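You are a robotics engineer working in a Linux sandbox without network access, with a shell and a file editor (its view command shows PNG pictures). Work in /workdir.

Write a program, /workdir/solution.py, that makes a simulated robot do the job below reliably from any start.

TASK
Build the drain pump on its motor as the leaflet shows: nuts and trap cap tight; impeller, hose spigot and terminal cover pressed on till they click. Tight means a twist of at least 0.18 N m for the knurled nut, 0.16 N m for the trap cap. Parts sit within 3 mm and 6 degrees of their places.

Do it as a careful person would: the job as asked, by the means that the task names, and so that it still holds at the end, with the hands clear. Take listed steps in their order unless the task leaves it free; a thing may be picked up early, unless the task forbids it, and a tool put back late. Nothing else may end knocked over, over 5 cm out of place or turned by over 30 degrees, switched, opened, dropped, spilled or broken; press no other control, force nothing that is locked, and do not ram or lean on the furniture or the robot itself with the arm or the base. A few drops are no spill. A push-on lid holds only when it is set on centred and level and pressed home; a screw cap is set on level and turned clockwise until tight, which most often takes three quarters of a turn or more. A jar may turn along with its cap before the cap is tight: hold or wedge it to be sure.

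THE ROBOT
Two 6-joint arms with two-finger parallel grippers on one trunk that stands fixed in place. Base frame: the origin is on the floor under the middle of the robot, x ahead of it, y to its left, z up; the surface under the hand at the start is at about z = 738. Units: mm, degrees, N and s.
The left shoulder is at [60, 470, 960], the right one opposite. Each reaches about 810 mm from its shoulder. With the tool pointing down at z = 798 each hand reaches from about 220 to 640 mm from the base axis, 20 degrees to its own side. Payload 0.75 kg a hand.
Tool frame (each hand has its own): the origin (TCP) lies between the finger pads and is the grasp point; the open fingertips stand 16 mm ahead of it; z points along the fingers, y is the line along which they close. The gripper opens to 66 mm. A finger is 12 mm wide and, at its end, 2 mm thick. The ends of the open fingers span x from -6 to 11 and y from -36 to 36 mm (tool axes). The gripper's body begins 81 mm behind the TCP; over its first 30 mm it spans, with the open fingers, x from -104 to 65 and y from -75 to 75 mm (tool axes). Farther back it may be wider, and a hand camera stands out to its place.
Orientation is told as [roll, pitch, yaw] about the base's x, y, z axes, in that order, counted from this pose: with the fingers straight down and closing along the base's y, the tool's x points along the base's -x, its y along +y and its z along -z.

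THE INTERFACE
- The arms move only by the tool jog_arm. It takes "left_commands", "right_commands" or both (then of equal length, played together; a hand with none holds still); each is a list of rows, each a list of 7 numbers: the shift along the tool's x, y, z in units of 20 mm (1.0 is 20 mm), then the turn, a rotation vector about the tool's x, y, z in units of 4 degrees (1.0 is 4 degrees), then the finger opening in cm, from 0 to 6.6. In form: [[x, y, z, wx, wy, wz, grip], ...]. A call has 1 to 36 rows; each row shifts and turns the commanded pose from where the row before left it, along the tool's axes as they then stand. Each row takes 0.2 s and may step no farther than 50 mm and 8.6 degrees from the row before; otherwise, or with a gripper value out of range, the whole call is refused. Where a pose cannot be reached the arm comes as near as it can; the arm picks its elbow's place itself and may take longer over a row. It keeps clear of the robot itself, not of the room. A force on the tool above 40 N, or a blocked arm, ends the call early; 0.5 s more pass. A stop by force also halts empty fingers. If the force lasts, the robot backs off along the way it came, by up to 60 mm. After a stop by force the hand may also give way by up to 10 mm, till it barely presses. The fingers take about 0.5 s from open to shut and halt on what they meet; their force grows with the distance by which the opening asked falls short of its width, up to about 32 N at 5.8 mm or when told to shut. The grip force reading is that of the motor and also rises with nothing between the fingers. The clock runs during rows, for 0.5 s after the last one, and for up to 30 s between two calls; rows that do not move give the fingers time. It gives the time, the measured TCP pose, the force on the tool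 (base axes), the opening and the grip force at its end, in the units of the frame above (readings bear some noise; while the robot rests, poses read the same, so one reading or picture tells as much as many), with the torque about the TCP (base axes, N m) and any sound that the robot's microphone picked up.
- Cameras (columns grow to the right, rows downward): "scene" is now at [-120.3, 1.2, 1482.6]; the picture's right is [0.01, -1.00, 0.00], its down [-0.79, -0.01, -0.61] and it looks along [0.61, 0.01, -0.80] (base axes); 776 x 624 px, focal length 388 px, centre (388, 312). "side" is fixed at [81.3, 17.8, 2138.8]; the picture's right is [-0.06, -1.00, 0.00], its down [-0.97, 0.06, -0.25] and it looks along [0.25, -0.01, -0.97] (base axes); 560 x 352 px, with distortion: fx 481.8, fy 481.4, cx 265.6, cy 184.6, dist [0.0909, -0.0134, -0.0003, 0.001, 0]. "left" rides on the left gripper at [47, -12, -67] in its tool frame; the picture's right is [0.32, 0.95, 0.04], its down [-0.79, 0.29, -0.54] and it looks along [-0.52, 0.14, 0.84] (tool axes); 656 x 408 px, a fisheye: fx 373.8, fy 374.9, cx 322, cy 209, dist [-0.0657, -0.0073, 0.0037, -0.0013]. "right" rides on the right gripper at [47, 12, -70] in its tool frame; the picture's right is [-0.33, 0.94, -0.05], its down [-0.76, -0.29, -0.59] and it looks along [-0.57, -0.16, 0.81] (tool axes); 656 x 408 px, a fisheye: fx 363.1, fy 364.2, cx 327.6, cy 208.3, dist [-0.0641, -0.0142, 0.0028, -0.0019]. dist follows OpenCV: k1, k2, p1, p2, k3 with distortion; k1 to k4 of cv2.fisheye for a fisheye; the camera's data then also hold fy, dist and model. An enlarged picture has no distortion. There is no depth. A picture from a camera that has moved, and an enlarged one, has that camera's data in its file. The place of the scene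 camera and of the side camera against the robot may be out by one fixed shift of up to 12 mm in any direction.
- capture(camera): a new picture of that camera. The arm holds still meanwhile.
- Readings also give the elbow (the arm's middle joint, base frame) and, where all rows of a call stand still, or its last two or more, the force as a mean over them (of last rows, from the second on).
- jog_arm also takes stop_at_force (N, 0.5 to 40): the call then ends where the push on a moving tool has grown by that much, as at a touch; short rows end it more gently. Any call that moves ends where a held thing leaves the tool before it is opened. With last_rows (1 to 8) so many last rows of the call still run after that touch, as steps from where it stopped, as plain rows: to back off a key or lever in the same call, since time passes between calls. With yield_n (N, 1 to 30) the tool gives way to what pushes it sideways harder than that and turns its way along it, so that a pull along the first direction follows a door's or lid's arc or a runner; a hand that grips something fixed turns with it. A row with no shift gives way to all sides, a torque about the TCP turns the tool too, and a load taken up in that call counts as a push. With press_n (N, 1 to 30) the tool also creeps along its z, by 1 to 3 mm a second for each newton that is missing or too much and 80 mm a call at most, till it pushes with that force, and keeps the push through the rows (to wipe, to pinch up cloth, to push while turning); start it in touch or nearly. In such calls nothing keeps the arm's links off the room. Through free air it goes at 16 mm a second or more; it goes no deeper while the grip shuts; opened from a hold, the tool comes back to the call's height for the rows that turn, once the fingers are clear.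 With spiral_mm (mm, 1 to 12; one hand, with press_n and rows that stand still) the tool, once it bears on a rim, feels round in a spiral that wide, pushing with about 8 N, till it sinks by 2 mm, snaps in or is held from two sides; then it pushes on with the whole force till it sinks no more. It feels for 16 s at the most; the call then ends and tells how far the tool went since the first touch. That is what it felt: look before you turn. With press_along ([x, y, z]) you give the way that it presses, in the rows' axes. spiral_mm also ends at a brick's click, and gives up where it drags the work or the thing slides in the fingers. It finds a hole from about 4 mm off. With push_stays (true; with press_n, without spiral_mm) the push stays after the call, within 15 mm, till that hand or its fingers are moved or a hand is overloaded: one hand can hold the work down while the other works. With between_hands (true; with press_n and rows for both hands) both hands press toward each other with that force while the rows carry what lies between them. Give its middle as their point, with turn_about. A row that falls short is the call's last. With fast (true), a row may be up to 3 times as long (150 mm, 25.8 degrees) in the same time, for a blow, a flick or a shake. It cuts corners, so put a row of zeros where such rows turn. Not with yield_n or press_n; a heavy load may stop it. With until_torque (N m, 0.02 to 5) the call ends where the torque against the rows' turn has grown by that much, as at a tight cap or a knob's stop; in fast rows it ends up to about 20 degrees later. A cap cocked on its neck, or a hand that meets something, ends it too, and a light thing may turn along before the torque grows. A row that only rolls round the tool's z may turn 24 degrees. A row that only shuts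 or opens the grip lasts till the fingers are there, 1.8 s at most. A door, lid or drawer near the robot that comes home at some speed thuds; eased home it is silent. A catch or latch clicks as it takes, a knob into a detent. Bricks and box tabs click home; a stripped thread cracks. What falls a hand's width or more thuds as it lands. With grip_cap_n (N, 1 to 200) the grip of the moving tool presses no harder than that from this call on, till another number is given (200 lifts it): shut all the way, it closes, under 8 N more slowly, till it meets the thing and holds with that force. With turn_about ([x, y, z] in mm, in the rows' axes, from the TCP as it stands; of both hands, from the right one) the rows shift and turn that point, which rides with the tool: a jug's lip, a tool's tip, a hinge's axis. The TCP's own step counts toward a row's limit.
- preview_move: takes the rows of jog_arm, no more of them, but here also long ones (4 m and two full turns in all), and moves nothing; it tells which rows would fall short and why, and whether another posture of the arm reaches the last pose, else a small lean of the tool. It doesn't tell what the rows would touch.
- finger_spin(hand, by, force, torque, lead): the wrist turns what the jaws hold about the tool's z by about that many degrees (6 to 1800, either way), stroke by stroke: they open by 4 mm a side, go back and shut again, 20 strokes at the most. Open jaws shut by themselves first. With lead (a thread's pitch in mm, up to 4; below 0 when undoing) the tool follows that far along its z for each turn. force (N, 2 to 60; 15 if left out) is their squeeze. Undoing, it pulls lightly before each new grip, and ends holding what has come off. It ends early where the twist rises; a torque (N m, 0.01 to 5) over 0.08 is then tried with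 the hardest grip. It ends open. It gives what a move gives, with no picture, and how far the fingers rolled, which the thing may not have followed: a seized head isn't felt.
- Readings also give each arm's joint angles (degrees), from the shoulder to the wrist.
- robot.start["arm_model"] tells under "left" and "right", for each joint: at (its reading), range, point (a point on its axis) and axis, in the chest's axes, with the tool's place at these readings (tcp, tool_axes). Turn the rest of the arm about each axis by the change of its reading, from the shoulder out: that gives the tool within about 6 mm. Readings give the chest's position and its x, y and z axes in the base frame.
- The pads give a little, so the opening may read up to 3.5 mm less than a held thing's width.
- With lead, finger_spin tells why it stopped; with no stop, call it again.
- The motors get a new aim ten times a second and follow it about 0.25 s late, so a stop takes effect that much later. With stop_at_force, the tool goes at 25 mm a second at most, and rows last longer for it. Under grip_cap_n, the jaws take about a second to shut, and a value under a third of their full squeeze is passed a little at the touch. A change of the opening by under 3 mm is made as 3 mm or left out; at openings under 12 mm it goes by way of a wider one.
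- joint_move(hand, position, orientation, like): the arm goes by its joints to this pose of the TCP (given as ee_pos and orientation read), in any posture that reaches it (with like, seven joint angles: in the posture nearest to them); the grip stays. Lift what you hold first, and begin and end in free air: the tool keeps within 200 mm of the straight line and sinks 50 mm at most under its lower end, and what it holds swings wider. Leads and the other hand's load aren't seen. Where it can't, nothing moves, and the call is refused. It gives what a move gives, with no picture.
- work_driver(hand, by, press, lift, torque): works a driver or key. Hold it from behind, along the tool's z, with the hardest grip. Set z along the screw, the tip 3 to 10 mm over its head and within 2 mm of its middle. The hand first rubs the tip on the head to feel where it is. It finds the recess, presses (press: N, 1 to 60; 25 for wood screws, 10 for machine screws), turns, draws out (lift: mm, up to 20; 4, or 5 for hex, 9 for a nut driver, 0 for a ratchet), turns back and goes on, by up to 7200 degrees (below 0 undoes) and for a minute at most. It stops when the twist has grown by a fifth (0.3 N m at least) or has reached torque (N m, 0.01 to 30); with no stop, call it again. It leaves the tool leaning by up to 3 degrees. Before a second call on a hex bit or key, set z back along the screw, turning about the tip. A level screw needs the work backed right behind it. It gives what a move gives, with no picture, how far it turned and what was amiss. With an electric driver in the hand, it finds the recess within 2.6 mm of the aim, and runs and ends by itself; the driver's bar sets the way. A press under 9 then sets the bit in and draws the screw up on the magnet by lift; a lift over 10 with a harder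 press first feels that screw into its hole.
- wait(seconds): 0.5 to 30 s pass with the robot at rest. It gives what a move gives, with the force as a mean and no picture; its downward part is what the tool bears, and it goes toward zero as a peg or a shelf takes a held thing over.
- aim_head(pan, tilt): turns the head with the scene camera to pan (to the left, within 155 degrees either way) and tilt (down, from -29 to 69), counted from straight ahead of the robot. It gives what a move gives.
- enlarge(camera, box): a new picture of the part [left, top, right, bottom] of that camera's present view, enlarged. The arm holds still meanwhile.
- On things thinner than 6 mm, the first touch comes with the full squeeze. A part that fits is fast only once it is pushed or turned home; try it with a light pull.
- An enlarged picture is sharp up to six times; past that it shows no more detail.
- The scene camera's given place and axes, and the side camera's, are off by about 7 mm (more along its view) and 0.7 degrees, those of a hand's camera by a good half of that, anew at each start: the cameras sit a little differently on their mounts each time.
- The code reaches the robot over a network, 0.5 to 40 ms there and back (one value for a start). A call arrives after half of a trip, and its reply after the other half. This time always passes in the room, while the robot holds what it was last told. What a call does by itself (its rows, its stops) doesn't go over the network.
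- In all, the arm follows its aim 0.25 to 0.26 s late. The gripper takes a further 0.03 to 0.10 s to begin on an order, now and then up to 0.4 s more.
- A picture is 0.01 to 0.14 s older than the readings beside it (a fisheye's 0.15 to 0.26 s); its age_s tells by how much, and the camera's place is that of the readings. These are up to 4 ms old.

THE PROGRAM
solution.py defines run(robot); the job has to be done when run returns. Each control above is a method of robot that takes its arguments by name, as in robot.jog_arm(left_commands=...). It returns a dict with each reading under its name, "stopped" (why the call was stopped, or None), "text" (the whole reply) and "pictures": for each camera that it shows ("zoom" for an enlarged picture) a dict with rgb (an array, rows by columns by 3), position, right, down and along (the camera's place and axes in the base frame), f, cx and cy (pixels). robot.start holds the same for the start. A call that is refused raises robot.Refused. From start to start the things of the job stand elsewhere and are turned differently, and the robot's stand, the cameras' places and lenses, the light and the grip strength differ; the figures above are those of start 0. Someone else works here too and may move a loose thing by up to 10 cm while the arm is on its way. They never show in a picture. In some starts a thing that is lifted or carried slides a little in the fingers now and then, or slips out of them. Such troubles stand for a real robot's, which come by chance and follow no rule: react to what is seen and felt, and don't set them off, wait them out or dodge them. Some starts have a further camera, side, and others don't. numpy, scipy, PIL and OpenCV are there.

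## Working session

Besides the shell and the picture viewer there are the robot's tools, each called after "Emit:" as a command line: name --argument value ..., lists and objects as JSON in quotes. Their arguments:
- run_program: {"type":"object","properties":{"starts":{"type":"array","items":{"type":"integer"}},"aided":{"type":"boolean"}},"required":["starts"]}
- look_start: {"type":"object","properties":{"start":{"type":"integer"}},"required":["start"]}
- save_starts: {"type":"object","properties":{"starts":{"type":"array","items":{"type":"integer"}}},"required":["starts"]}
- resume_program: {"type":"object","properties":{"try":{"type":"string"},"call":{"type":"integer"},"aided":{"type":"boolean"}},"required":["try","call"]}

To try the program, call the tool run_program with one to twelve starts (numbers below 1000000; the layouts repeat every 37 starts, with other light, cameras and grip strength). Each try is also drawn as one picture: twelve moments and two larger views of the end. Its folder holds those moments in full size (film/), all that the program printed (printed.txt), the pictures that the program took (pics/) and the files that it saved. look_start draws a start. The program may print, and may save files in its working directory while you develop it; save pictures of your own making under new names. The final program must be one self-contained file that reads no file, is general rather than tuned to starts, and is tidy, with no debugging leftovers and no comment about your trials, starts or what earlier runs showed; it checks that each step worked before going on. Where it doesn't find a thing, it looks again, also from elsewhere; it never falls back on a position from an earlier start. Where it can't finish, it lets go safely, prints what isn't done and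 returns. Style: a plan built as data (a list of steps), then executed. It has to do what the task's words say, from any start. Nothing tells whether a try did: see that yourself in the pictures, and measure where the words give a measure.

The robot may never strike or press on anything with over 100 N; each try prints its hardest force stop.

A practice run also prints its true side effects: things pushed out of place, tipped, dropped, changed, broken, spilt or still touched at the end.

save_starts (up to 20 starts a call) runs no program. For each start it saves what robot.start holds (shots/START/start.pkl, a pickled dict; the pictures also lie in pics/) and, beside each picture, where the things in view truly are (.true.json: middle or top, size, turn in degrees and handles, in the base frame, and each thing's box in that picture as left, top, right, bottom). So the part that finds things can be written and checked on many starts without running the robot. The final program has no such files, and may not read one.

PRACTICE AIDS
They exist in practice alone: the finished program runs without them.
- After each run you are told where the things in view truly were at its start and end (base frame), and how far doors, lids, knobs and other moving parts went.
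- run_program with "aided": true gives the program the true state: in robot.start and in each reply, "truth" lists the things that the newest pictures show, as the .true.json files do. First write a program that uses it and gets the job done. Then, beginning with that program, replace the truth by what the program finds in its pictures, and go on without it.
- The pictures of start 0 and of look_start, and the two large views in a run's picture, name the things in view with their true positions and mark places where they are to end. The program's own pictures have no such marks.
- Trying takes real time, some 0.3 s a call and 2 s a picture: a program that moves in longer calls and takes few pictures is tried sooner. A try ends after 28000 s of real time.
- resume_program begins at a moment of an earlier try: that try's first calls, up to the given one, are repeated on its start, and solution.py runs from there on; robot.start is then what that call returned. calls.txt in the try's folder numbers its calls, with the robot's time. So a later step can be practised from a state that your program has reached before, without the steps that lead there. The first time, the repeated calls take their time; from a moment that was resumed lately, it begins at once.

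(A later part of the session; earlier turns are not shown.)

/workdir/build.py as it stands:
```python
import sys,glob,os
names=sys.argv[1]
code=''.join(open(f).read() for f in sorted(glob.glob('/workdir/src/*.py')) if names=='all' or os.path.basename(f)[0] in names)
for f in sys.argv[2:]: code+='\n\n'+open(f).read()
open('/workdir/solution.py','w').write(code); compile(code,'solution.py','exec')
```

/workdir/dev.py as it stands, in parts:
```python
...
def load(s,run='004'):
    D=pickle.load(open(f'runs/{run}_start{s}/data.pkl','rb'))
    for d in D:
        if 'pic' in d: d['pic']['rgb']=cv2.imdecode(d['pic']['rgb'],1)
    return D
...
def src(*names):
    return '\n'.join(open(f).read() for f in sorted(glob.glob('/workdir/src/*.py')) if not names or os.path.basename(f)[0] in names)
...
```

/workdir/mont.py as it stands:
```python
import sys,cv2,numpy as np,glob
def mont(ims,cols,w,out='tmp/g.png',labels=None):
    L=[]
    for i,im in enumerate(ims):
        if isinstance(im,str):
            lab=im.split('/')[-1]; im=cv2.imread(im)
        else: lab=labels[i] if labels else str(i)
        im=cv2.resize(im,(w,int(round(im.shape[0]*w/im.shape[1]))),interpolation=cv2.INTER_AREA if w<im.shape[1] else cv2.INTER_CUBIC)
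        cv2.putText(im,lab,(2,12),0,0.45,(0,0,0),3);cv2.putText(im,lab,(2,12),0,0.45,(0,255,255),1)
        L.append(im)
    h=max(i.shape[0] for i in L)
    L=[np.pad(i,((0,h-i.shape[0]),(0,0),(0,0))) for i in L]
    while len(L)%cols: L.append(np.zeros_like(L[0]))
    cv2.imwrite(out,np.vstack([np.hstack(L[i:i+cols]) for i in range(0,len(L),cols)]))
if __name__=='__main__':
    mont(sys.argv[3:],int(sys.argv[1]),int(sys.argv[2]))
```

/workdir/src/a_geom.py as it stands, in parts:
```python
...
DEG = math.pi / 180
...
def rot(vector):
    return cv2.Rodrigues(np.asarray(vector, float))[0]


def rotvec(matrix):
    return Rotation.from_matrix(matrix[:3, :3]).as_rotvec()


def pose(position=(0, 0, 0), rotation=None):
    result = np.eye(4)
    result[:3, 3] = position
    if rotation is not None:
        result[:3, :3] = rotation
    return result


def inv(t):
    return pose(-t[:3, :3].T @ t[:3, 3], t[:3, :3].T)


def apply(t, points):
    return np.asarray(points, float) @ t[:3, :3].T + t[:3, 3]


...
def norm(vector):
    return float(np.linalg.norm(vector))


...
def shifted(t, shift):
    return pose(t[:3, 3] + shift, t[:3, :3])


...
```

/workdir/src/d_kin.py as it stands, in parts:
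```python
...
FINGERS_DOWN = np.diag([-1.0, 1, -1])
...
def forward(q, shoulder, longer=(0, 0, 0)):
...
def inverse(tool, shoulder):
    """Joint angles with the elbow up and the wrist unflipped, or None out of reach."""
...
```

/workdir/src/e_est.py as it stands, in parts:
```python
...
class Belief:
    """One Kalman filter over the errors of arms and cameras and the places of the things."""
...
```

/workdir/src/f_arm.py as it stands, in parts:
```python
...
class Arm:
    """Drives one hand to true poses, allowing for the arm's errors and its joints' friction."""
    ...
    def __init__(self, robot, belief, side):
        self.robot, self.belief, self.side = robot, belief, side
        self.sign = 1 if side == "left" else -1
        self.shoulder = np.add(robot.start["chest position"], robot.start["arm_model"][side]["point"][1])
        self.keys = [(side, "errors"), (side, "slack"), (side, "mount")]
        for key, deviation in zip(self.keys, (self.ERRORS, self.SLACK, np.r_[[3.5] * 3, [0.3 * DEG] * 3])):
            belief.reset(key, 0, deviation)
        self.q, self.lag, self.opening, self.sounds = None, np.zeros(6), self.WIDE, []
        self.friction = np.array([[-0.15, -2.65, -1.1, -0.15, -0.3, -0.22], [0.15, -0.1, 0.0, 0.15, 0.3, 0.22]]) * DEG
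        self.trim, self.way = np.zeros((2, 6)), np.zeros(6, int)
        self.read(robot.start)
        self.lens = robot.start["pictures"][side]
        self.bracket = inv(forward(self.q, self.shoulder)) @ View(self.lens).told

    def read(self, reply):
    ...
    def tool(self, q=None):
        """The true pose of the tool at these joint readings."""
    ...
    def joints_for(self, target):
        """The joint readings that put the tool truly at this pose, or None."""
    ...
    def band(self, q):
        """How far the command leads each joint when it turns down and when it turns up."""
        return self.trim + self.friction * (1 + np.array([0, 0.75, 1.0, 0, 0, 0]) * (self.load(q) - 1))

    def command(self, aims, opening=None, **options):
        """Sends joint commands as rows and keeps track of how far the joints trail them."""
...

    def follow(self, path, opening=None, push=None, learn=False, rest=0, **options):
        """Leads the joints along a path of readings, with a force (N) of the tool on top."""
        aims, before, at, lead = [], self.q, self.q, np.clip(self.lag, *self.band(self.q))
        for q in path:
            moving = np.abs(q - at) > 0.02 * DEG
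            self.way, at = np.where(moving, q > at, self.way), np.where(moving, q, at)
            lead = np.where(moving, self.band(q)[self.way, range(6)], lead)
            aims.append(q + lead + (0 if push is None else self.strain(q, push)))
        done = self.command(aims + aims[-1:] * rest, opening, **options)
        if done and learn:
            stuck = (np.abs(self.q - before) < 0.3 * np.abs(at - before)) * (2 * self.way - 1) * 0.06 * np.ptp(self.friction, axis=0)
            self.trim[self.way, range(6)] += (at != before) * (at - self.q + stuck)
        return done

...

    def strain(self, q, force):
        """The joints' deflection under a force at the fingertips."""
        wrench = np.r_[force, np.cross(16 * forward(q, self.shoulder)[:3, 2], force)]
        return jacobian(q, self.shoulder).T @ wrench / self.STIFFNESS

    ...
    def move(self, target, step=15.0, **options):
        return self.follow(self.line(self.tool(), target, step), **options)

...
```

```bash
cd /workdir && head -40 runs/009_start0/log.txt; tail -22 runs/009_start3/log.txt
```

```text
A [  3.49   2.11  27.50   1.05] [ 0.04  0.42  0.60 -0.17 -0.43 -0.01]
  [-0.32  0.19 16.10  0.48] [-0.02  0.50  0.46 -0.52 -0.32 -0.30] [-0.11  0.73  1.00 -0.32 -0.76 -0.24] [-0.24  0.65  1.14  0.05 -0.87 -0.16]
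  [-0.91 -1.06 11.10  0.33] [ 0.16  0.40  0.45 -0.52 -0.49 -0.01] [ 0.14  0.37  0.17 -0.37 -0.48 -0.08] [ 0.02  0.47  0.18 -0.39 -0.31 -0.36]
  [ 0.93 -1.07  9.40  0.36] [ 0.27  0.40  0.53 -0.46 -0.35  0.34] [ 0.12  0.11  0.24  0.01 -0.63  0.29] [ 0.02  0.10  0.17 -0.05 -0.76 -0.06]
  [ 0.29  1.02  6.40  0.45] [ 0.14  0.64  0.19 -0.12  0.10  0.48] [ 0.10  0.21  0.32  0.06 -0.31  0.35] [ 0.24 -0.02  0.65  0.00 -0.77  0.24]
  [-0.81  0.53  2.20  0.26] [-0.11  0.57  0.23 -0.04 -0.05  0.23] [-0.14  0.28 -0.00  0.06 -0.06  0.11] [-0.05  0.50 -0.04 -0.02  0.10  0.36]
  [-1.17 -0.46  0.70  0.44] [-0.06  0.39  0.25 -0.04 -0.34 -0.09] [-0.09  0.01  0.01  0.08 -0.24 -0.25] [-0.14  0.20 -0.04  0.07  0.06 -0.16]
O [-0.45 -0.44 -2.00  0.44] [-0.07  0.45  0.46 -0.04 -0.52 -0.10]
O [ 0.21 -0.34 -4.60  0.38] [-0.04  0.52  0.36 -0.12 -0.42 -0.05]
O [  1.33  -0.70 -14.70   0.31] [-0.03  0.40  0.47 -0.04 -0.41 -0.06]
A [  1.40   0.22  20.00   0.45] [-0.02  0.61  0.11 -0.21  0.08 -0.02]
  [-0.91 -1.43 12.10  0.67] [ 0.19  0.05  0.35 -0.27 -0.22  0.21] [ 0.05  0.25  0.33 -0.17 -0.16  0.07] [-0.00  0.81  0.09 -0.43  0.14  0.10]
  [-0.48 -0.85 12.00  0.59] [ 0.18  0.04  0.48  0.05 -0.43 -0.01] [ 0.05  0.00  0.06  0.26 -0.31 -0.02] [ 0.07  0.02 -0.01 -0.01 -0.11 -0.03]
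  [ 0.29  0.63  9.40  0.22] [ 0.15  0.00  0.69 -0.06 -0.55 -0.01] [-0.02 -0.00  0.61  0.27 -0.93  0.01] [ 0.00  0.03  0.45  0.39 -0.81  0.01]
  [ 0.67  0.59  8.20  0.13] [-0.03  0.02  1.10 -0.37 -0.93  0.08] [-0.02 -0.00  0.67 -0.12 -0.83 -0.01] [ 0.00 -0.02  0.27 -0.02 -0.45 -0.10]
  [-0.22 -1.50  2.40  0.42] [ 0.03  0.15  0.60 -0.16 -0.35 -0.10] [-0.02  0.10  0.64 -0.10 -0.74  0.09] [-0.10  0.00  1.14 -0.33 -1.32  0.39]
  [-0.62 -0.59  1.40  0.15] [ 0.23  0.31  0.48 -0.05 -0.35 -0.06] [ 0.07  0.05  0.00  0.22 -0.08 -0.30] [ 0.01  0.04  0.12  0.22 -0.08 -0.25]
O [-0.51  0.49 -1.60  0.20] [ 0.11  0.36  0.49 -0.04 -0.20 -0.12]
O [ 0.03  0.23 -3.90  0.20] [ 0.14  0.23  0.87 -0.05 -0.55 -0.07]
O [ -0.28   0.36 -13.60   0.10] [ 0.12  0.30  0.65 -0.06 -0.51 -0.11]
A [-0.38  0.77 20.00  0.24] [-0.01  0.53  0.19 -0.21  0.01 -0.14]
  [-1.91  0.51 13.00  0.64] [-0.00  0.23  0.13 -0.27 -0.27 -0.21] [-0.03  0.45 -0.00 -0.13 -0.28 -0.08] [-0.02  0.74  0.06 -0.02 -0.00 -0.01]
  [-0.64 -0.14 12.50  0.44] [ 0.00  0.20  0.35 -0.24 -0.68  0.06] [-0.01  0.00  0.20 -0.11 -0.77 -0.07] [-0.01  0.03  0.04 -0.16 -0.40 -0.36]
  [  1.94   0.37  11.00   0.37] [-0.02  0.18  0.90 -0.10 -0.82  0.11] [-0.01  0.11  0.50  0.05 -0.91  0.30] [ 0.02  0.16  0.02  0.10 -0.77  0.09]
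  [-0.51  0.25  4.30  0.23] [-0.01  0.33  0.36 -0.28 -0.16  0.22] [-0.02  0.13  0.75 -0.05 -0.59  0.21] [-0.01 -0.01  1.36 -0.02 -1.25  0.10]
  [ 0.32 -0.02  3.80  0.42] [ 0.02  0.48  0.35 -0.33 -0.06  0.39] [-0.01  0.05  0.00 -0.03 -0.16  0.11] [-0.04  0.05  0.02  0.03 -0.26 -0.05]
  [-1.70  0.05 -1.20  0.44] [ 0.21  0.14  0.32 -0.25 -0.30  0.16] [ 0.03  0.21 -0.00 -0.06 -0.02  0.16] [ 0.06  0.54  0.02 -0.13  0.22  0.40]
O [-1.49  0.29 -2.20  0.24] [ 0.16  0.40  0.29 -0.16 -0.04  0.18]
O [-1.40  0.47 -2.90  0.24] [ 0.14  0.28  0.57 -0.16 -0.41  0.14]
O [ -2.50   0.46 -11.90   0.41] [ 0.17  0.27  0.33 -0.24 -0.36  0.19]
A [  0.20   0.18  23.20   0.51] [-0.08  0.70  0.15  0.01  0.11 -0.04]
  [ 0.17 -0.36 15.50  0.16] [-0.00  0.55  0.28 -0.10  0.03  0.16] [-0.08  0.85  0.12  0.12 -0.48 -0.20] [-0.17  1.00 -0.01  0.23 -0.39 -0.27]
  [-0.59 -0.42 12.30  0.26] [ 0.22  0.54  0.42 -0.13 -0.24  0.04] [ 0.10  0.19  0.43 -0.11 -0.72  0.07] [ 0.09  0.20  0.35 -0.22 -0.45 -0.01]
  [ 0.12 -0.34  9.30  0.13] [ 0.26  0.54  0.48 -0.10 -0.30  0.24] [ 0.00  0.24  0.31  0.11 -0.75  0.09] [-0.04  0.24  0.25  0.11 -0.68 -0.09]
  [-0.50 -0.30  4.90  0.16] [ 0.26  0.47  0.37 -0.11 -0.22  0.41] [ 0.04  0.25  0.28 -0.00 -0.54  0.17] [ 0.00  0.33  0.39  0.00 -0.62  0.00]
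  [-0.36 -0.27  4.60  0.16] [ 0.30  0.51  0.42 -0.11 -0.42  0.60] [ 0.04  0.10  0.03 -0.00 -0.23  0.17] [ 0.00  0.05 -0.02  0.00 -0.03  0.00]
  [ 1.08  0.11  2.50  0.29] [ 0.29  0.44  0.65 -0.10 -0.51  0.34] [ 0.04  0.22  0.19 -0.00 -0.51  0.17] [ 0.05  0.29 -0.04 -0.00 -0.46  0.45]
O [-0.05  0.63 -1.90  0.27] [ 0.21  0.44  0.41 -0.11 -0.31  0.27]
O [-0.46  0.48 -5.20  0.34] [ 0.23  0.61  0.36 -0.10 -0.13  0.29]
O [ -1.16   0.58 -15.70   0.29] [ 0.22  0.44  0.59 -0.11 -0.50  0.28]
A [-0.52 -1.35 20.20  0.37] [ 0.22  0.53  0.65 -0.16 -0.56  0.41]
  [-0.36  0.68 15.40  0.28] [ 0.07  0.42  0.70  0.13 -0.67  0.07] [ 0.10  0.24  0.48  0.16 -0.99  0.25] [ 0.24  0.35  0.44  0.05 -0.87  0.62]
  [  1.02   0.02  12.10   0.31] [-0.19  0.19  1.09  0.18 -0.93 -0.61] [-0.13  0.22  0.36  0.10 -0.75 -0.36] [-0.11  0.44 -0.04  0.05 -0.50 -0.03]
  [-1.13  0.27  7.30  0.21] [-0.23  0.24  0.72  0.18 -0.53 -0.46] [-0.03  0.02  0.62  0.05 -0.73 -0.34] [ 0.01 -0.03  1.06  0.05 -1.13 -0.51]
  [-0.42  0.37  6.90  0.25] [-0.27  0.36  0.65  0.15 -0.61  0.14] [-0.04  0.18  0.00  0.00 -0.38  0.18] [ 0.01  0.01  0.07  0.01 -0.30  0.11]
  [-0.72 -0.03  2.20  0.42] [-0.12  0.31  0.62 -0.14 -0.65  0.12] [-0.04  0.38 -0.00 -0.01 -0.29  0.07] [-0.18  0.59  0.03  0.29 -0.25  0.09]
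  [-0.16 -0.29  0.20  0.25] [ 0.18  0.04  0.68 -0.28 -0.66 -0.18] [ 0.13  0.03  0.00 -0.30 -0.20 -0.02] [ 0.03  0.29 -0.06 -0.15 -0.19 -0.30]
O [ 0.58 -0.28 -0.80  0.32] [ 0.18  0.38  0.58 -0.30 -0.41 -0.17]
O [ 0.44 -0.21 -2.50  0.25] [ 0.19  0.09  0.91 -0.32 -1.04 -0.14]
O [ 1.12 -0.08 -9.10  0.52] [ 0.16  0.47  0.73 -0.24 -0.74 -0.19]
A [  1.97   1.43  22.90   0.74] [ 0.07  0.38  0.75  0.04 -0.33  0.25]
  [ 0.03 -0.81 15.10  0.20] [-0.09  0.22  0.84 -0.10 -0.37  0.19] [-0.13  0.63  0.38 -0.12 -0.31  0.13] [-0.15  0.79  0.29 -0.29 -0.27  0.16]
  [-0.19 -0.91 11.10  0.31] [ 0.26  0.04  0.94  0.15 -0.50  0.05] [ 0.02  0.15  0.39  0.17 -0.66 -0.03] [-0.04  0.32  0.29  0.06 -0.53 -0.26]
  [-0.01  1.17  9.10  0.37] [ 0.17 -0.06  1.13  0.02 -0.75  0.47] [ 0.06  0.06  0.33  0.11 -0.59  0.23] [ 0.15  0.16  0.14  0.24 -0.34 -0.04]
  [-0.26 -0.28  6.70  0.24] [ 0.01  0.01  1.13 -0.26 -0.86  0.47] [-0.09  0.14  0.42 -0.13 -0.72  0.27] [-0.19  0.05  0.41  0.03 -0.61  0.30]
  [-0.43 -0.50  4.60  0.24] [ 0.26  0.26  0.83 -0.39 -0.61  0.13] [ 0.10  0.25  0.15 -0.15 -0.42 -0.02] [-0.01 -0.01  0.45 -0.04 -0.67 -0.09]
  [-0.08  0.73  0.70  0.30] [ 0.10  0.39  0.60 -0.21 -0.26  0.22] [ 0.11  0.33  0.00 -0.11 -0.27  0.07] [ 0.29  0.35  0.23 -0.31 -0.62  0.32]
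O [-1.43  0.90 -3.40  0.22] [ 0.12  0.24  0.85 -0.29 -0.57  0.27]
O [-3.04  1.55 -7.30  0.65] [-0.01  0.32  0.76 -0.14 -0.54  0.18]
O [ -4.29   1.14 -18.20   1.14] [ 0.06  0.20  0.97 -0.13 -0.70  0.22]
[[ 0.16  0.00  0.00 -0.06  0.04  0.35]
 [-0.05  0.49  0.83 -0.13 -0.18  0.00]]
```

```bash
cd /workdir && cat > exp2.py <<'E'
import pickle
def run(robot):
    B=Belief(); a=Arm(robot,B,'right'); R={}
    def down(p,yaw,lean=0): return pose(p,rot(Z*yaw)@rot(-Y*lean)@FINGERS_DOWN)
    a.move(down([400,-300,1000],0),30); a.move(down([480,-230,960],30*DEG),30)
    def series(tag,f,n,rest=0):
        L=[]
        for i in range(n):
            c=f(a.q+a.lag); a.command([c]*(1+rest)); L.append((c,a.q,forward(c,a.shoulder),forward(a.q,a.shoulder),a.force,a.torque))
        R[tag]=L
    def dz(d): return lambda c: inverse(shifted(forward(c,a.shoulder),-Z*d),a.shoulder)
    def dq(j,d): return lambda c: c+np.eye(6)[j]*d*DEG
    series('pre',dz(5),3)
    series('z.2',dz(.2),25); series('z1',dz(1),15); series('z3',dz(3),10); series('z1rest',dz(1),12,3)
    series('p1',dq(0,.5),2); series('q1',dq(0,.02),20); series('q1b',dq(0,.2),8)
    series('p6',dq(5,1),2); series('q6',dq(5,.05),20); series('q6b',dq(5,.7),8)
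    series('p5',dq(4,-1),2); series('q5',dq(4,-.05),20); series('q5b',dq(4,-.3),10)
    series('p4',dq(3,1),2); series('q4',dq(3,.05),20); series('q4b',dq(3,.3),10)
    pickle.dump(R,open('data.pkl','wb'))
E
python build.py abcdef exp2.py; cat > t6.py <<'E'
import sys
from dev import *
exec(src('a'))
R=pickle.load(open(sys.argv[1]+'/data.pkl','rb'))
def S(v): return ' '.join('%5.2f'%x for x in v)
for k,L in R.items():
    if k[0]=='p': continue
    print(k); A=rot(Z*L[0][1][0])
    E=np.array([np.r_[(l[3][:3,3]-l[2][:3,3])@A,rotvec(l[3]@inv(l[2]))@A/DEG] for l in L]); E-=E[0]
    Q=np.array([l[1] for l in L])/DEG; Q-=Q[0]
    for n,i in {'z':(('r',0),('z',2),('pitch',4)),'q1':(('t',1),('yaw',5)),'q6':(('yaw',5),),'q5':(('r',0),('z',2),('pitch',4)),'q4':(('t',1),('roll',3))}[k[0] if k[0]=='z' else k[:2]]: print('  %5s'%n,S(E[:,i]))
E
```

```text
(no output)
```

Emit:
run_program --starts '[0]'

```text
start 0: the program ran to its end; ended at 150 s after 191 calls; force stops 0; side effects: none; picture: runs/010_start0/film.png
truly, at the start (base frame, mm): pump motor middle [507.0, -54.0, 796.0], turned 87.0 degrees; magnet rotor middle [453.0, 54.0, 770.0], turned 55.0 degrees; shaft seal middle [367.0, -342.0, 746.0]; gasket ring middle [343.0, 322.0, 742.0]; pump housing middle [629.0, 175.0, 776.0], turned -157.0 degrees; check valve middle [437.0, -190.0, 751.0], turned 127.0 degrees; coin strainer middle [389.0, -230.0, 758.0], turned 20.0 degrees; impeller middle [314.0, -90.0, 749.0], turned 75.0 degrees; knurled nut middle [501.0, -404.0, 746.0], turned -140.0 degrees; knurled nut middle [351.0, -13.0, 746.0], turned 32.0 degrees; knurled nut middle [315.0, -311.0, 746.0], turned -152.0 degrees; hose spigot middle [585.0, 367.0, 755.0], turned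 -65.0 degrees; trap cap middle [565.0, -214.0, 753.0], turned -40.0 degrees; terminal cover middle [437.0, 140.0, 748.0], turned -31.0 degrees; rotor block middle [353.0, 61.0, 748.0], turned -73.0 degrees
truly, at the end (base frame, mm): pump motor middle [507.0, -54.0, 796.0], turned 87.0 degrees; magnet rotor middle [453.0, 54.0, 770.0], turned 55.0 degrees; shaft seal middle [367.0, -342.0, 746.0]; gasket ring middle [343.0, 322.0, 742.0]; pump housing middle [629.0, 175.0, 776.0], turned -157.0 degrees; check valve middle [437.0, -190.0, 751.0], turned 127.0 degrees; coin strainer middle [389.0, -230.0, 758.0], turned 20.0 degrees; impeller middle [314.0, -90.0, 749.0], turned 75.0 degrees; knurled nut middle [501.0, -404.0, 746.0], turned -140.0 degrees; knurled nut middle [351.0, -13.0, 746.0], turned 32.0 degrees; knurled nut middle [315.0, -311.0, 746.0], turned -152.0 degrees; hose spigot middle [585.0, 367.0, 755.0], turned -65.0 degrees; trap cap middle [565.0, -214.0, 753.0], turned -40.0 degrees; terminal cover middle [437.0, 140.0, 748.0], turned -31.0 degrees; rotor block middle [353.0, 61.0, 748.0], turned -73.0 degrees; leaflet middle [797.0, -157.0, 864.0], turned -84.0 degrees
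```

```bash
cd /workdir && python t6.py runs/010_start0
```

```text
z.2
      r  0.00 -0.00  0.31  0.31  0.31  0.31 -0.04 -0.04 -0.04  0.32  0.32  0.32  0.32  0.32  0.32  0.32  0.63  0.77  0.17  0.04  0.04  0.04  0.04  0.04  0.41
      z  0.00  0.20  0.00  0.10  0.30  0.50 -0.20  0.00  0.20  0.20  0.20  0.40  0.60  0.80  1.00  1.20  0.30  0.50 -0.50 -0.50 -0.30 -0.10  0.10  0.30  0.10
  pitch  0.00  0.00 -0.10 -0.10 -0.10 -0.10  0.00  0.00  0.00 -0.10 -0.10 -0.10 -0.10 -0.10 -0.10 -0.10  0.00 -0.10 -0.00 -0.00 -0.00 -0.00 -0.00 -0.00 -0.00
z1
      r  0.00  0.17  0.09  0.36 -0.00  0.45  0.05  0.55  0.12  0.58 -0.00  0.14  0.24  0.15 -0.00
      z  0.00 -0.20 -0.60 -0.20 -0.50 -0.30 -0.50  0.00 -0.10 -0.50 -0.90 -0.40  0.00 -0.20 -0.30
  pitch  0.00 -0.00 -0.00 -0.00 -0.00 -0.00 -0.00 -0.10 -0.00 -0.10 -0.00 -0.00 -0.00 -0.00 -0.00
z3
      r  0.00  0.17 -0.09  0.10  0.43 -0.05  0.27  0.48  0.89  0.36
      z  0.00 -0.50 -0.50 -0.20 -0.90 -0.60 -0.10 -0.50 -0.10 -0.70
  pitch  0.00 -0.00  0.10 -0.00 -0.00  0.10 -0.00 -0.00 -0.00  0.20
z1rest
      r  0.00  0.01  0.14  0.72  0.76  0.91  0.94  0.32  0.86  0.27  0.72  0.64
      z  0.00  0.50  0.00  0.00  0.40 -0.10  0.30 -0.50  0.10 -0.20  0.30  0.70
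  pitch  0.00 -0.00  0.10  0.00 -0.00 -0.10 -0.10 -0.00 -0.10 -0.00  0.00 -0.10
q1
      t  0.00  0.28  0.11 -0.06  0.47  0.25  0.08  0.66  0.49  0.32  0.15  1.13  0.96  0.79  0.62  1.41  1.24  1.07  0.90  0.73
    yaw  0.00  0.08  0.06  0.04  0.02  0.10  0.08  0.16  0.14  0.12  0.10  0.18  0.16  0.14  0.12  0.30  0.28  0.26  0.24  0.22
q1b
      t  0.00 -0.91  0.36  0.68  0.06  0.62 -0.03 -0.79
    yaw  0.00 -0.00  0.20  0.20 -0.00  0.10  0.00  0.00
q6
    yaw  0.00 -0.25 -0.20 -0.15 -0.10 -0.05 -0.00  0.05  0.10 -0.25 -0.20 -0.15 -0.10 -0.55 -0.50 -0.45 -0.40 -0.35 -0.30 -0.25
q6b
    yaw  0.00  0.30 -0.00  0.30  0.10  0.50  0.20  0.40
q5
      r  0.00 -0.17 -0.35 -0.52 -0.70  0.01 -0.17 -0.34 -0.51 -0.91  1.25  1.05  0.87  0.70  0.53  0.35  0.21  0.03 -0.14 -0.31
      z  0.00 -0.01 -0.02 -0.03 -0.04  0.15  0.14  0.13  0.12 -0.29 -0.30 -0.31 -0.32 -0.33 -0.24 -0.25 -0.26 -0.27 -0.29 -0.30
  pitch  0.00  0.05  0.10  0.15  0.20  0.02  0.07  0.12  0.17  0.32 -0.33 -0.27 -0.22 -0.17 -0.12 -0.07 -0.02  0.03  0.08  0.13
q5b
      r  0.00  0.84  0.89  0.06  1.38  0.34  1.63  0.59  2.13  1.17
      z  0.00  0.02 -0.06 -0.15 -0.15 -0.25 -0.06 -0.17  0.11 -0.01
  pitch  0.00 -0.31 -0.28 -0.10 -0.41 -0.11 -0.52 -0.22 -0.63 -0.33
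q4
      t  0.00 -0.16 -0.31 -0.47 -0.62 -0.78 -0.94 -1.12 -1.27 -0.68  0.55  0.62  0.46  0.30  0.18  0.02 -0.13 -0.29 -0.44 -0.60
   roll  0.00 -0.05 -0.09 -0.14 -0.19 -0.24 -0.28 -0.33 -0.38 -0.42 -0.08 -0.03 -0.07 -0.12 -0.17 -0.22 -0.26 -0.31 -0.36 -0.40
q4b
      t  0.00  0.37 -0.48 -0.14  0.90 -0.17  0.28 -0.62 -0.08  0.13
   roll  0.00  0.13 -0.16  0.07  0.27 -0.11  0.12 -0.16 -0.04  0.09
```

```bash
cd /workdir && cat > exp2.py <<'E'
import pickle
def run(robot):
    B=Belief(); a=Arm(robot,B,'right'); R={}
    def down(p,yaw,lean=0): return pose(p,rot(Z*yaw)@rot(-Y*lean)@FINGERS_DOWN)
    a.move(down([400,-300,1000],0),30); a.move(down([480,-230,960],30*DEG),30)
    def series(tag,f,n,w=1):
        L=[]
        for i in range(n):
            c=f(a.q+a.lag); a.command([c-np.eye(6)[1]*1.0*DEG]*w+[c]); L.append((c,a.q,forward(c,a.shoulder),forward(a.q,a.shoulder),a.force,a.torque,a.reply['right_joint angles']))
        R[tag]=L
    def dz(d): return lambda c: inverse(shifted(forward(c,a.shoulder),-Z*d),a.shoulder)
    def dq(j,d): return lambda c: c+np.eye(6)[j]*d*DEG
    series('pre',dz(5),3,0)
    series('z1',dz(1),15); series('p0',dq(1,-.5),1,0)
    series('p1',dq(0,.5),2); series('q1',dq(0,.02),25)
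    series('p6',dq(5,1),2); series('q6',dq(5,.05),25)
    series('p5',dq(4,-1),2); series('q5',dq(4,-.05),25); series('q5b',dq(4,-.3),10)
    series('p4',dq(3,1),2); series('q4',dq(3,.05),25); series('q4b',dq(3,.3),10)
    pickle.dump(R,open('data.pkl','wb'))
E
python build.py abcdef exp2.py
```

```text
(no output)
```

Emit:
run_program --starts '[0]'

```text
start 0: the program ran to its end; ended at 141 s after 149 calls; force stops 0; side effects: none; picture: runs/011_start0/film.png
truly, at the start (base frame, mm): pump motor middle [507.0, -54.0, 796.0], turned 87.0 degrees; magnet rotor middle [453.0, 54.0, 770.0], turned 55.0 degrees; shaft seal middle [367.0, -342.0, 746.0]; gasket ring middle [343.0, 322.0, 742.0]; pump housing middle [629.0, 175.0, 776.0], turned -157.0 degrees; check valve middle [437.0, -190.0, 751.0], turned 127.0 degrees; coin strainer middle [389.0, -230.0, 758.0], turned 20.0 degrees; impeller middle [314.0, -90.0, 749.0], turned 75.0 degrees; knurled nut middle [501.0, -404.0, 746.0], turned -140.0 degrees; knurled nut middle [351.0, -13.0, 746.0], turned 32.0 degrees; knurled nut middle [315.0, -311.0, 746.0], turned -152.0 degrees; hose spigot middle [585.0, 367.0, 755.0], turned -65.0 degrees; trap cap middle [565.0, -214.0, 753.0], turned -40.0 degrees; terminal cover middle [437.0, 140.0, 748.0], turned -31.0 degrees; rotor block middle [353.0, 61.0, 748.0], turned -73.0 degrees
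truly, at the end (base frame, mm): pump motor middle [507.0, -54.0, 796.0], turned 87.0 degrees; magnet rotor middle [453.0, 54.0, 770.0], turned 55.0 degrees; shaft seal middle [367.0, -342.0, 746.0]; gasket ring middle [343.0, 322.0, 742.0]; pump housing middle [629.0, 175.0, 776.0], turned -157.0 degrees; check valve middle [437.0, -190.0, 751.0], turned 127.0 degrees; coin strainer middle [389.0, -230.0, 758.0], turned 20.0 degrees; impeller middle [314.0, -90.0, 749.0], turned 75.0 degrees; knurled nut middle [501.0, -404.0, 746.0], turned -140.0 degrees; knurled nut middle [351.0, -13.0, 746.0], turned 32.0 degrees; knurled nut middle [315.0, -311.0, 746.0], turned -152.0 degrees; hose spigot middle [585.0, 367.0, 755.0], turned -65.0 degrees; trap cap middle [565.0, -214.0, 753.0], turned -40.0 degrees; terminal cover middle [437.0, 140.0, 748.0], turned -31.0 degrees; rotor block middle [353.0, 61.0, 748.0], turned -73.0 degrees; leaflet middle [797.0, -157.0, 864.0], turned -84.0 degrees
```

```bash
cd /workdir && python t6.py runs/011_start0
```

```text
z1
      r  0.00 -0.14  0.01  0.30  0.07  0.19  0.47  0.43 -0.21  0.16  0.12  0.38  0.22  0.65  0.72
      z  0.00  0.50  1.00  1.70  1.60  1.30  1.80  2.10  1.00  1.60  1.70  1.40  1.70  0.40  0.60
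  pitch  0.00  0.20  0.10  0.00  0.10  0.10  0.00  0.10  0.20 -0.00  0.10  0.10  0.20  0.20  0.10
q1
      t  0.00  0.09 -0.03 -0.12  0.06  0.02 -0.15 -0.27 -0.52 -0.69 -0.67 -0.74 -0.74 -0.72 -0.75 -0.75 -0.91 -1.11 -0.78 -1.02 -1.12 -1.29 -1.45 -1.65 -1.87
    yaw  0.00 -0.02 -0.04  0.14  0.12  0.10  0.08  0.06  0.04  0.02 -0.00 -0.02 -0.04  0.04  0.02 -0.00 -0.02 -0.04  0.04  0.02  0.20  0.18  0.16  0.14  0.12
q6
    yaw  0.00 -0.25 -0.20 -0.15 -0.10 -0.05 -0.40 -0.35 -0.30 -0.25 -0.20 -0.15 -0.10 -0.05 -0.40 -0.35 -0.30 -0.25 -0.20 -0.15 -0.10 -0.05 -0.00 -0.25 -0.20
q5
      r  0.00 -0.09 -0.78 -1.00 -1.09 -0.56 -0.82 -1.00 -0.72 -0.85 -1.02 -0.34 -0.29 -0.46 -0.55 -0.64 -0.76 -0.37 -0.08 -0.01  0.05 -0.14 -0.31 -0.43 -0.61
      z  0.00 -0.31 -0.32 -0.13 -0.14 -0.05 -0.07 -0.08 -0.09 -0.10 -0.11 -0.12 -0.14 -0.15 -0.06 -0.07 -0.09 -0.20 -0.51 -0.33 -0.34 -0.35 -0.37 -1.28 -1.39
  pitch  0.00  0.06  0.20  0.25  0.30  0.15  0.20  0.25  0.20  0.25  0.30  0.15  0.10  0.15  0.21  0.16  0.21  0.06 -0.09 -0.04  0.00  0.06  0.11  0.06  0.11
q5b
      r  0.00  0.47  0.16  0.84  0.88  0.35  0.60  1.02  0.48  1.07
      z  0.00  0.21  0.71  1.41  1.40  1.18  1.06  1.44  1.21  1.27
  pitch  0.00 -0.20 -0.10 -0.20 -0.20 -0.10 -0.20 -0.20 -0.10 -0.20
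q4
      t  0.00 -0.28 -0.33 -0.53 -0.64 -0.03 -0.11 -0.36 -0.53 -0.33 -0.60  0.13 -0.26 -0.22 -0.45 -0.12 -0.10 -0.17 -0.29 -0.32 -0.22 -0.15 -0.06 -0.17 -0.37
   roll  0.00 -0.04  0.00 -0.05 -0.10  0.15  0.10  0.05  0.00  0.05  0.01  0.16  0.11  0.06  0.01  0.05  0.21  0.16  0.11  0.06  0.11  0.06  0.11  0.06  0.02
q4b
      t  0.00 -0.88 -0.89  0.10 -0.43 -0.69 -1.21 -0.81 -0.09 -0.70
   roll  0.00 -0.29 -0.28  0.01 -0.17 -0.18 -0.36 -0.36 -0.05 -0.25
```

```bash
cd /workdir && python - <<'E'
s=open('src/f_arm.py').read()
i=s.index("    def follow"); j=s.index("    def strain")
s=s[:i]+'''    def follow(self, path, opening=None, push=None, rest=0, **options):
        """Leads the joints along a path of readings, with a force (N) of the tool on top."""
        aims, at, lead = [], self.q, np.clip(self.lag, *self.band(self.q))
        for q in path:
            low, high = self.band(q)
            moving = np.abs(q - at) > 0.05 * DEG
            lead = np.where(moving, np.where(q > at, high, low), lead)
            at = np.where(moving, q, at)
            aims.append(q + lead + (0 if push is None else self.strain(q, push)))
        return self.command(aims + aims[-1:] * rest, opening, **options)

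    def run_up(self, q):
        """Backs off upward and comes in again; all joints slide, so they come to rest repeatably."""
        back = np.array([-0.35, -0.7, -0.9, self.K, 1.6, -1.2]) * DEG
        self.follow([q + back * share for share in self.S])
        self.trim[(back < 0) * 1, range(6)] += q - self.q

'''+s[j:]
s=s.replace("self.trim, self.way = np.zeros((2, 6)), np.zeros(6, int)","self.trim = np.zeros((2, 6))")
open('src/f_arm.py','w').write(s)
E
cat > exp2.py <<'E'
def run(robot):
    np.set_printoptions(precision=1,suppress=True,linewidth=200,sign=' ',floatmode='fixed')
    log=open('log.txt','w')
    def P(*a): print(*a,file=log,flush=True)
    B=Belief(); a=Arm(robot,B,'right')
    def down(p,yaw,lean=0): return pose(p,rot(Z*yaw)@rot(-Y*lean)@FINGERS_DOWN)
    a.move(down([400,-300,1000],0),30)
    for S,K in (((1,1,.6,.3,.1,0),1),((1,1,.66,.33,0),-1)):
      a.S,a.K=S,K; rng=np.random.default_rng(1)
      for i in range(7):
        G=down([480+rng.uniform(-60,60),-230+rng.uniform(-30,30),850],30*DEG+rng.uniform(-1,1))
        def err(G): e=a.tool(); return np.r_[(apply(e,Z*20)-apply(G,Z*20))@rot(Z*a.q[0]),norm(rotvec(inv(G)@e))/DEG]
        a.move(shifted(G,[0,0,70]),30)
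        a.move(G); o=[err(G)]
        for k in range(4): a.run_up(a.joints_for(G)); o.append(err(G))
        o.append('|')
        for h in (3,10):
            a.move(shifted(a.tool(),-Z*h),3); o.append(err(G))
        P(*o)
      P(a.trim/DEG*10)
E
python build.py abcdef exp2.py
```

```text
(no output)
```

Emit:
run_program --starts '[0,1]'

```text
start 0: the program ran to its end; ended at 203 s after 113 calls; force stops 0; side effects: none; picture: runs/012_start0/film.png
truly, at the start (base frame, mm): pump motor middle [507.0, -54.0, 796.0], turned 87.0 degrees; magnet rotor middle [453.0, 54.0, 770.0], turned 55.0 degrees; shaft seal middle [367.0, -342.0, 746.0]; gasket ring middle [343.0, 322.0, 742.0]; pump housing middle [629.0, 175.0, 776.0], turned -157.0 degrees; check valve middle [437.0, -190.0, 751.0], turned 127.0 degrees; coin strainer middle [389.0, -230.0, 758.0], turned 20.0 degrees; impeller middle [314.0, -90.0, 749.0], turned 75.0 degrees; knurled nut middle [501.0, -404.0, 746.0], turned -140.0 degrees; knurled nut middle [351.0, -13.0, 746.0], turned 32.0 degrees; knurled nut middle [315.0, -311.0, 746.0], turned -152.0 degrees; hose spigot middle [585.0, 367.0, 755.0], turned -65.0 degrees; trap cap middle [565.0, -214.0, 753.0], turned -40.0 degrees; terminal cover middle [437.0, 140.0, 748.0], turned -31.0 degrees; rotor block middle [353.0, 61.0, 748.0], turned -73.0 degrees
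truly, at the end (base frame, mm): pump motor middle [507.0, -54.0, 796.0], turned 87.0 degrees; magnet rotor middle [453.0, 54.0, 770.0], turned 55.0 degrees; shaft seal middle [367.0, -342.0, 746.0]; gasket ring middle [343.0, 322.0, 742.0]; pump housing middle [629.0, 175.0, 776.0], turned -157.0 degrees; check valve middle [437.0, -190.0, 751.0], turned 127.0 degrees; coin strainer middle [389.0, -230.0, 758.0], turned 20.0 degrees; impeller middle [314.0, -90.0, 749.0], turned 75.0 degrees; knurled nut middle [501.0, -404.0, 746.0], turned -140.0 degrees; knurled nut middle [351.0, -13.0, 746.0], turned 32.0 degrees; knurled nut middle [315.0, -311.0, 746.0], turned -152.0 degrees; hose spigot middle [585.0, 367.0, 755.0], turned -65.0 degrees; trap cap middle [565.0, -214.0, 753.0], turned -40.0 degrees; terminal cover middle [437.0, 140.0, 748.0], turned -31.0 degrees; rotor block middle [353.0, 61.0, 748.0], turned -73.0 degrees; leaflet middle [797.0, -157.0, 864.0], turned -84.0 degrees

start 1: the program ran to its end; ended at 200 s after 113 calls; force stops 0; side effects: none; picture: runs/012_start1/film.png
truly, at the start (base frame, mm): pump motor middle [409.0, -9.0, 798.0], turned 90.0 degrees; magnet rotor middle [287.0, 277.0, 774.0], turned -37.0 degrees; shaft seal middle [383.0, -306.0, 751.0]; gasket ring middle [336.0, 397.0, 747.0]; pump housing middle [528.0, 209.0, 780.0], turned 87.0 degrees; check valve middle [539.0, -285.0, 756.0], turned -9.0 degrees; coin strainer middle [422.0, -414.0, 763.0], turned -139.0 degrees; impeller middle [569.0, -31.0, 754.0], turned -152.0 degrees; knurled nut middle [397.0, 132.0, 751.0], turned 165.0 degrees; knurled nut middle [353.0, -145.0, 751.0], turned 133.0 degrees; knurled nut middle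 [382.0, 183.0, 751.0], turned 50.0 degrees; hose spigot middle [530.0, -141.0, 759.0], turned -50.0 degrees; trap cap middle [291.0, -495.0, 757.0], turned -15.0 degrees; terminal cover middle [466.0, -344.0, 753.0], turned -106.0 degrees; rotor block middle [319.0, 147.0, 772.0], turned 97.0 degrees; leaflet middle [749.0, -11.0, 878.0], turned -83.0 degrees
truly, at the end (base frame, mm): pump motor middle [409.0, -9.0, 798.0], turned 90.0 degrees; magnet rotor middle [287.0, 277.0, 774.0], turned -37.0 degrees; shaft seal middle [383.0, -306.0, 751.0]; gasket ring middle [336.0, 397.0, 747.0]; pump housing middle [528.0, 209.0, 780.0], turned 87.0 degrees; check valve middle [539.0, -285.0, 756.0], turned -9.0 degrees; coin strainer middle [422.0, -414.0, 763.0], turned -139.0 degrees; impeller middle [569.0, -31.0, 754.0], turned -152.0 degrees; knurled nut middle [397.0, 132.0, 751.0], turned 165.0 degrees; knurled nut middle [353.0, -145.0, 751.0], turned 133.0 degrees; knurled nut middle [382.0, 183.0, 751.0], turned 50.0 degrees; hose spigot middle [530.0, -141.0, 759.0], turned -50.0 degrees; trap cap middle [291.0, -495.0, 757.0], turned -15.0 degrees; terminal cover middle [466.0, -344.0, 753.0], turned -106.0 degrees; rotor block middle [319.0, 147.0, 772.0], turned 97.0 degrees; leaflet middle [749.0, -11.0, 878.0], turned -83.0 degrees
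```

```bash
cd /workdir && cat runs/012_start*/log.txt
```

```text
[ 3.9  0.5  7.6  1.3] [ 3.7  0.5  6.3  1.1] [ 0.7  0.0  0.9  0.0] [-0.9 -0.9 -0.1  0.1] [ 0.6  0.7  0.1  0.2] | [ 0.9  0.8 -2.8  0.2] [  1.0   0.8 -12.1   0.2]
[-0.1  0.2 -0.9  0.4] [-0.8 -0.2 -1.3  0.3] [ 0.4  0.5  0.5  0.3] [-0.3 -0.7 -0.1  0.1] [ 1.1  0.4  0.5  0.3] | [ 0.8  0.8 -2.5  0.3] [  0.6   0.6 -13.1   0.2]
[-0.3 -1.7  0.8  0.5] [-0.4  0.3 -0.2  0.3] [-0.1  0.0  0.3  0.1] [ 0.1  0.0 -0.2  0.3] [-0.5 -0.3 -1.3  0.2] | [ 0.1  0.2 -3.4  0.3] [  0.3   0.4 -12.1   0.2]
[ 1.7  2.2  2.1  0.6] [ 1.5 -0.3  2.4  0.3] [-0.9 -0.4 -0.2  0.2] [-0.3 -0.2 -0.2  0.2] [ 0.2 -0.1  0.2  0.5] | [ 0.4  0.3 -2.6  0.4] [  0.3   0.7 -12.7   0.4]
[ 0.3  2.1  0.5  0.3] [ 0.6  0.7 -0.1  0.5] [-0.7  0.0  0.0  0.1] [ 0.6  0.3  0.2  0.7] [ 0.1 -1.1 -0.5  0.3] | [-1.1 -0.6 -4.1  0.6] [ -2.1  -0.1 -14.7   0.4]
[-1.4  1.3 -0.2  0.3] [-1.5  0.4  0.1  0.2] [ 0.8  0.7  0.4  0.4] [-0.7 -0.2 -0.7  0.3] [ 0.2  0.5  0.1  0.3] | [-0.2  0.7 -2.7  0.3] [  0.1   0.5 -12.3   0.3]
[ 0.8  1.6  0.0  0.4] [ 0.1 -0.1  0.2  0.4] [ 0.4 -0.8 -0.6  0.4] [ 0.5  0.6  0.2  0.4] [-0.4  0.3 -0.2  0.2] | [-0.5  0.3 -2.7  0.2] [ -0.8   0.2 -12.5   0.2]
[[ 0.0  0.0  0.0 -0.6  3.7  0.0]
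 [-0.6  7.1  1.5  0.0  0.0  0.1]]
[-0.1 -0.6 -0.2  0.3] [-0.2 -0.6 -0.4  0.4] [-0.1  0.5 -0.2  0.5] [-0.1  0.0  0.6  0.1] [ 0.2 -0.1  0.7  0.4] | [ 0.0 -0.0 -3.3  0.3] [  0.1   0.4 -13.4   0.3]
[-0.0  0.5 -1.0  0.1] [-0.4  0.9 -1.3  0.2] [ 0.7  0.2  0.3  0.2] [-0.8  0.7  0.3  0.4] [ 0.6 -0.9 -0.1  0.3] | [ 0.1 -0.3 -3.3  0.1] [ -0.9  -0.3 -15.1   0.2]
[ 0.1  0.1  0.0  0.3] [-0.2 -0.5 -0.9  0.3] [-0.0 -0.3  0.5  0.2] [-0.2  0.9  0.6  0.1] [ 0.4 -0.7 -1.2  0.3] | [ 0.8 -0.2 -3.2  0.1] [  0.3  -0.2 -12.8   0.1]
[ 0.6 -0.0  2.0  0.5] [-0.3  0.1  1.8  0.4] [ 0.8  0.9 -0.6  0.2] [ 0.2 -1.3  0.8  0.3] [ 0.1 -0.6  0.1  0.2] | [ 0.1  0.1 -3.9  0.2] [ -0.8   1.0 -15.1   0.3]
[-0.5 -1.2  0.2  0.1] [ 0.0  1.1 -1.0  0.2] [-0.7  0.6  0.3  0.3] [-0.1 -0.4 -0.6  0.1] [ 0.0  0.7  0.0  0.2] | [-0.2  0.9 -4.0  0.3] [ -0.2   0.8 -13.7   0.3]
[-0.2 -0.7  0.9  0.2] [ 0.4 -0.5  0.0  0.1] [-0.2 -0.5  0.7  0.2] [ 0.0  0.4 -0.2  0.3] [ 0.1 -0.7 -0.8  0.3] | [-0.2  0.5 -3.6  0.2] [  0.3   0.4 -12.8   0.2]
[-0.3  0.8  0.4  0.3] [-0.3  0.9  0.8  0.5] [ 0.6 -0.8 -0.2  0.3] [ 0.3 -0.0 -0.3  0.2] [-1.2  0.1 -0.1  0.1] | [-1.1  0.4 -2.9  0.2] [ -1.0   0.6 -12.5   0.2]
[[ 0.0  0.0  0.0 -0.6  5.5  0.0]
 [-0.1  8.0 -0.3 -2.3  0.0 -1.6]]
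[ 3.8  0.4  6.6  0.7] [ 3.1  0.0  8.2  0.9] [ 0.1 -0.2 -0.9  0.2] [ 0.9  0.2  0.1  0.2] [-0.1  2.4 -0.8  0.1] | [-0.8  2.2 -3.2  0.1] [ -1.2   2.2 -13.0   0.1]
[-0.7 -0.8 -0.5  0.4] [-0.7  0.3  0.7  0.4] [ 1.9 -1.2  0.1  0.3] [-1.5  0.2 -0.7  0.2] [-0.1 -0.5  0.4  0.2] | [-1.0 -0.7 -5.1  0.5] [ -0.6  -0.5 -16.2   0.7]
[ 0.8  1.5 -0.1  0.5] [-0.0 -1.3 -0.2  0.3] [ 0.1  0.1 -1.6  0.4] [ 0.9  0.0  0.1  0.4] [-1.0  0.7  1.6  0.3] | [-1.5  2.6 -3.5  0.4] [ -2.2   1.9 -14.9   0.3]
[-0.3  1.9  0.1  0.5] [-0.1 -1.1  0.3  0.6] [ 1.0  0.9  0.1  0.3] [ 0.6  0.9  0.3  0.2] [-2.3 -0.8  0.6  0.3] | [-2.4 -0.9 -2.4  0.3] [ -2.0  -1.0 -12.9   0.3]
[ 0.1  0.2 -1.3  0.3] [ 0.3  0.2 -0.7  0.3] [ 0.3  0.3  1.2  0.5] [-0.9 -0.7 -2.2  0.2] [ 1.5  1.0  2.1  0.2] | [ 0.9  1.2 -1.5  0.2] [  0.1   1.1 -13.0   0.2]
[-0.1 -0.1 -1.0  0.2] [-1.1  0.5 -2.7  0.1] [ 0.0 -1.2  1.1  0.1] [-1.2 -0.0 -1.2  0.1] [ 0.6  0.7  0.2  0.1] | [ 0.3  1.2 -3.0  0.4] [  1.5   1.4 -13.0   0.1]
[ 1.2 -1.0  0.1  0.2] [ 0.6 -0.8  1.8  0.1] [ 0.9  0.6 -0.2  0.1] [-0.8  0.4 -0.4  0.1] [-0.8 -0.7 -0.9  0.3] | [-0.5 -0.8 -5.4  0.3] [  0.6  -0.7 -14.9   0.2]
[[ 0.0  0.0  0.0 -1.3 -1.8  0.0]
 [-0.6  6.0  2.4  0.0  0.0 -1.7]]
[ 1.4  0.7  1.3  0.2] [ 0.9  0.8 -0.1  0.3] [-0.1  0.7  1.7  0.2] [ 0.6 -1.5 -0.6  0.3] [-0.3  0.2  0.5  0.6] | [ 0.2  0.7 -3.6  0.5] [  0.4   0.7 -15.4   0.6]
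[-1.1 -0.6 -1.7  0.6] [ 0.5  2.3 -0.2  0.4] [-1.2 -2.3 -1.0  0.3] [ 0.9  0.4 -0.3  0.3] [ 0.2 -0.3  0.3  0.2] | [-0.0  0.6 -3.0  0.3] [ -0.2   0.7 -13.4   0.2]
[ 0.1  0.6 -1.6  0.2] [-0.8  2.1 -1.1  0.2] [-0.3 -1.8  1.5  0.4] [ 0.5  1.4 -1.3  0.2] [-1.2 -2.1 -0.8  0.3] | [-0.5 -1.6 -3.5  0.1] [  0.8  -0.9 -12.2   0.1]
[ 1.5  1.1  2.9  0.5] [ 2.2  0.6  1.9  0.5] [ 0.4  1.3  0.7  0.1] [ 1.1 -1.5 -0.6  0.4] [-1.2  2.6  0.0  0.2] | [-1.4  2.3 -2.7  0.2] [ -2.2   1.1 -12.0   0.1]
[-0.9 -1.2  0.0  0.1] [-1.4 -3.6  0.4  0.1] [ 0.0  1.6 -0.8  0.1] [ 1.2  0.6  1.2  0.1] [ 0.7  0.9 -0.9  0.3] | [-0.2  1.1 -3.8  0.2] [ -0.8   0.8 -13.8   0.2]
[ 0.2  1.8 -0.8  0.3] [ 0.9 -1.9 -1.6  0.3] [-3.2  1.3  0.2  0.2] [ 1.0 -0.3 -0.6  0.1] [ 0.9 -2.1  0.6  0.1] | [-0.2 -1.4 -2.0  0.3] [ -0.0  -1.4 -11.4   0.2]
[-0.2  0.5  2.6  0.5] [ 0.7 -0.2  4.4  0.1] [-1.1  0.8 -2.9  0.2] [ 0.2 -0.3  0.7  0.2] [-0.0 -0.8  0.5  0.2] | [-1.0  0.4 -4.9  0.2] [ -1.0   2.2 -16.1   0.4]
[[ 0.0  0.0  0.0 -1.3 -1.8  0.0]
 [ 0.1  7.1  5.0  1.0  0.0  0.1]]
```

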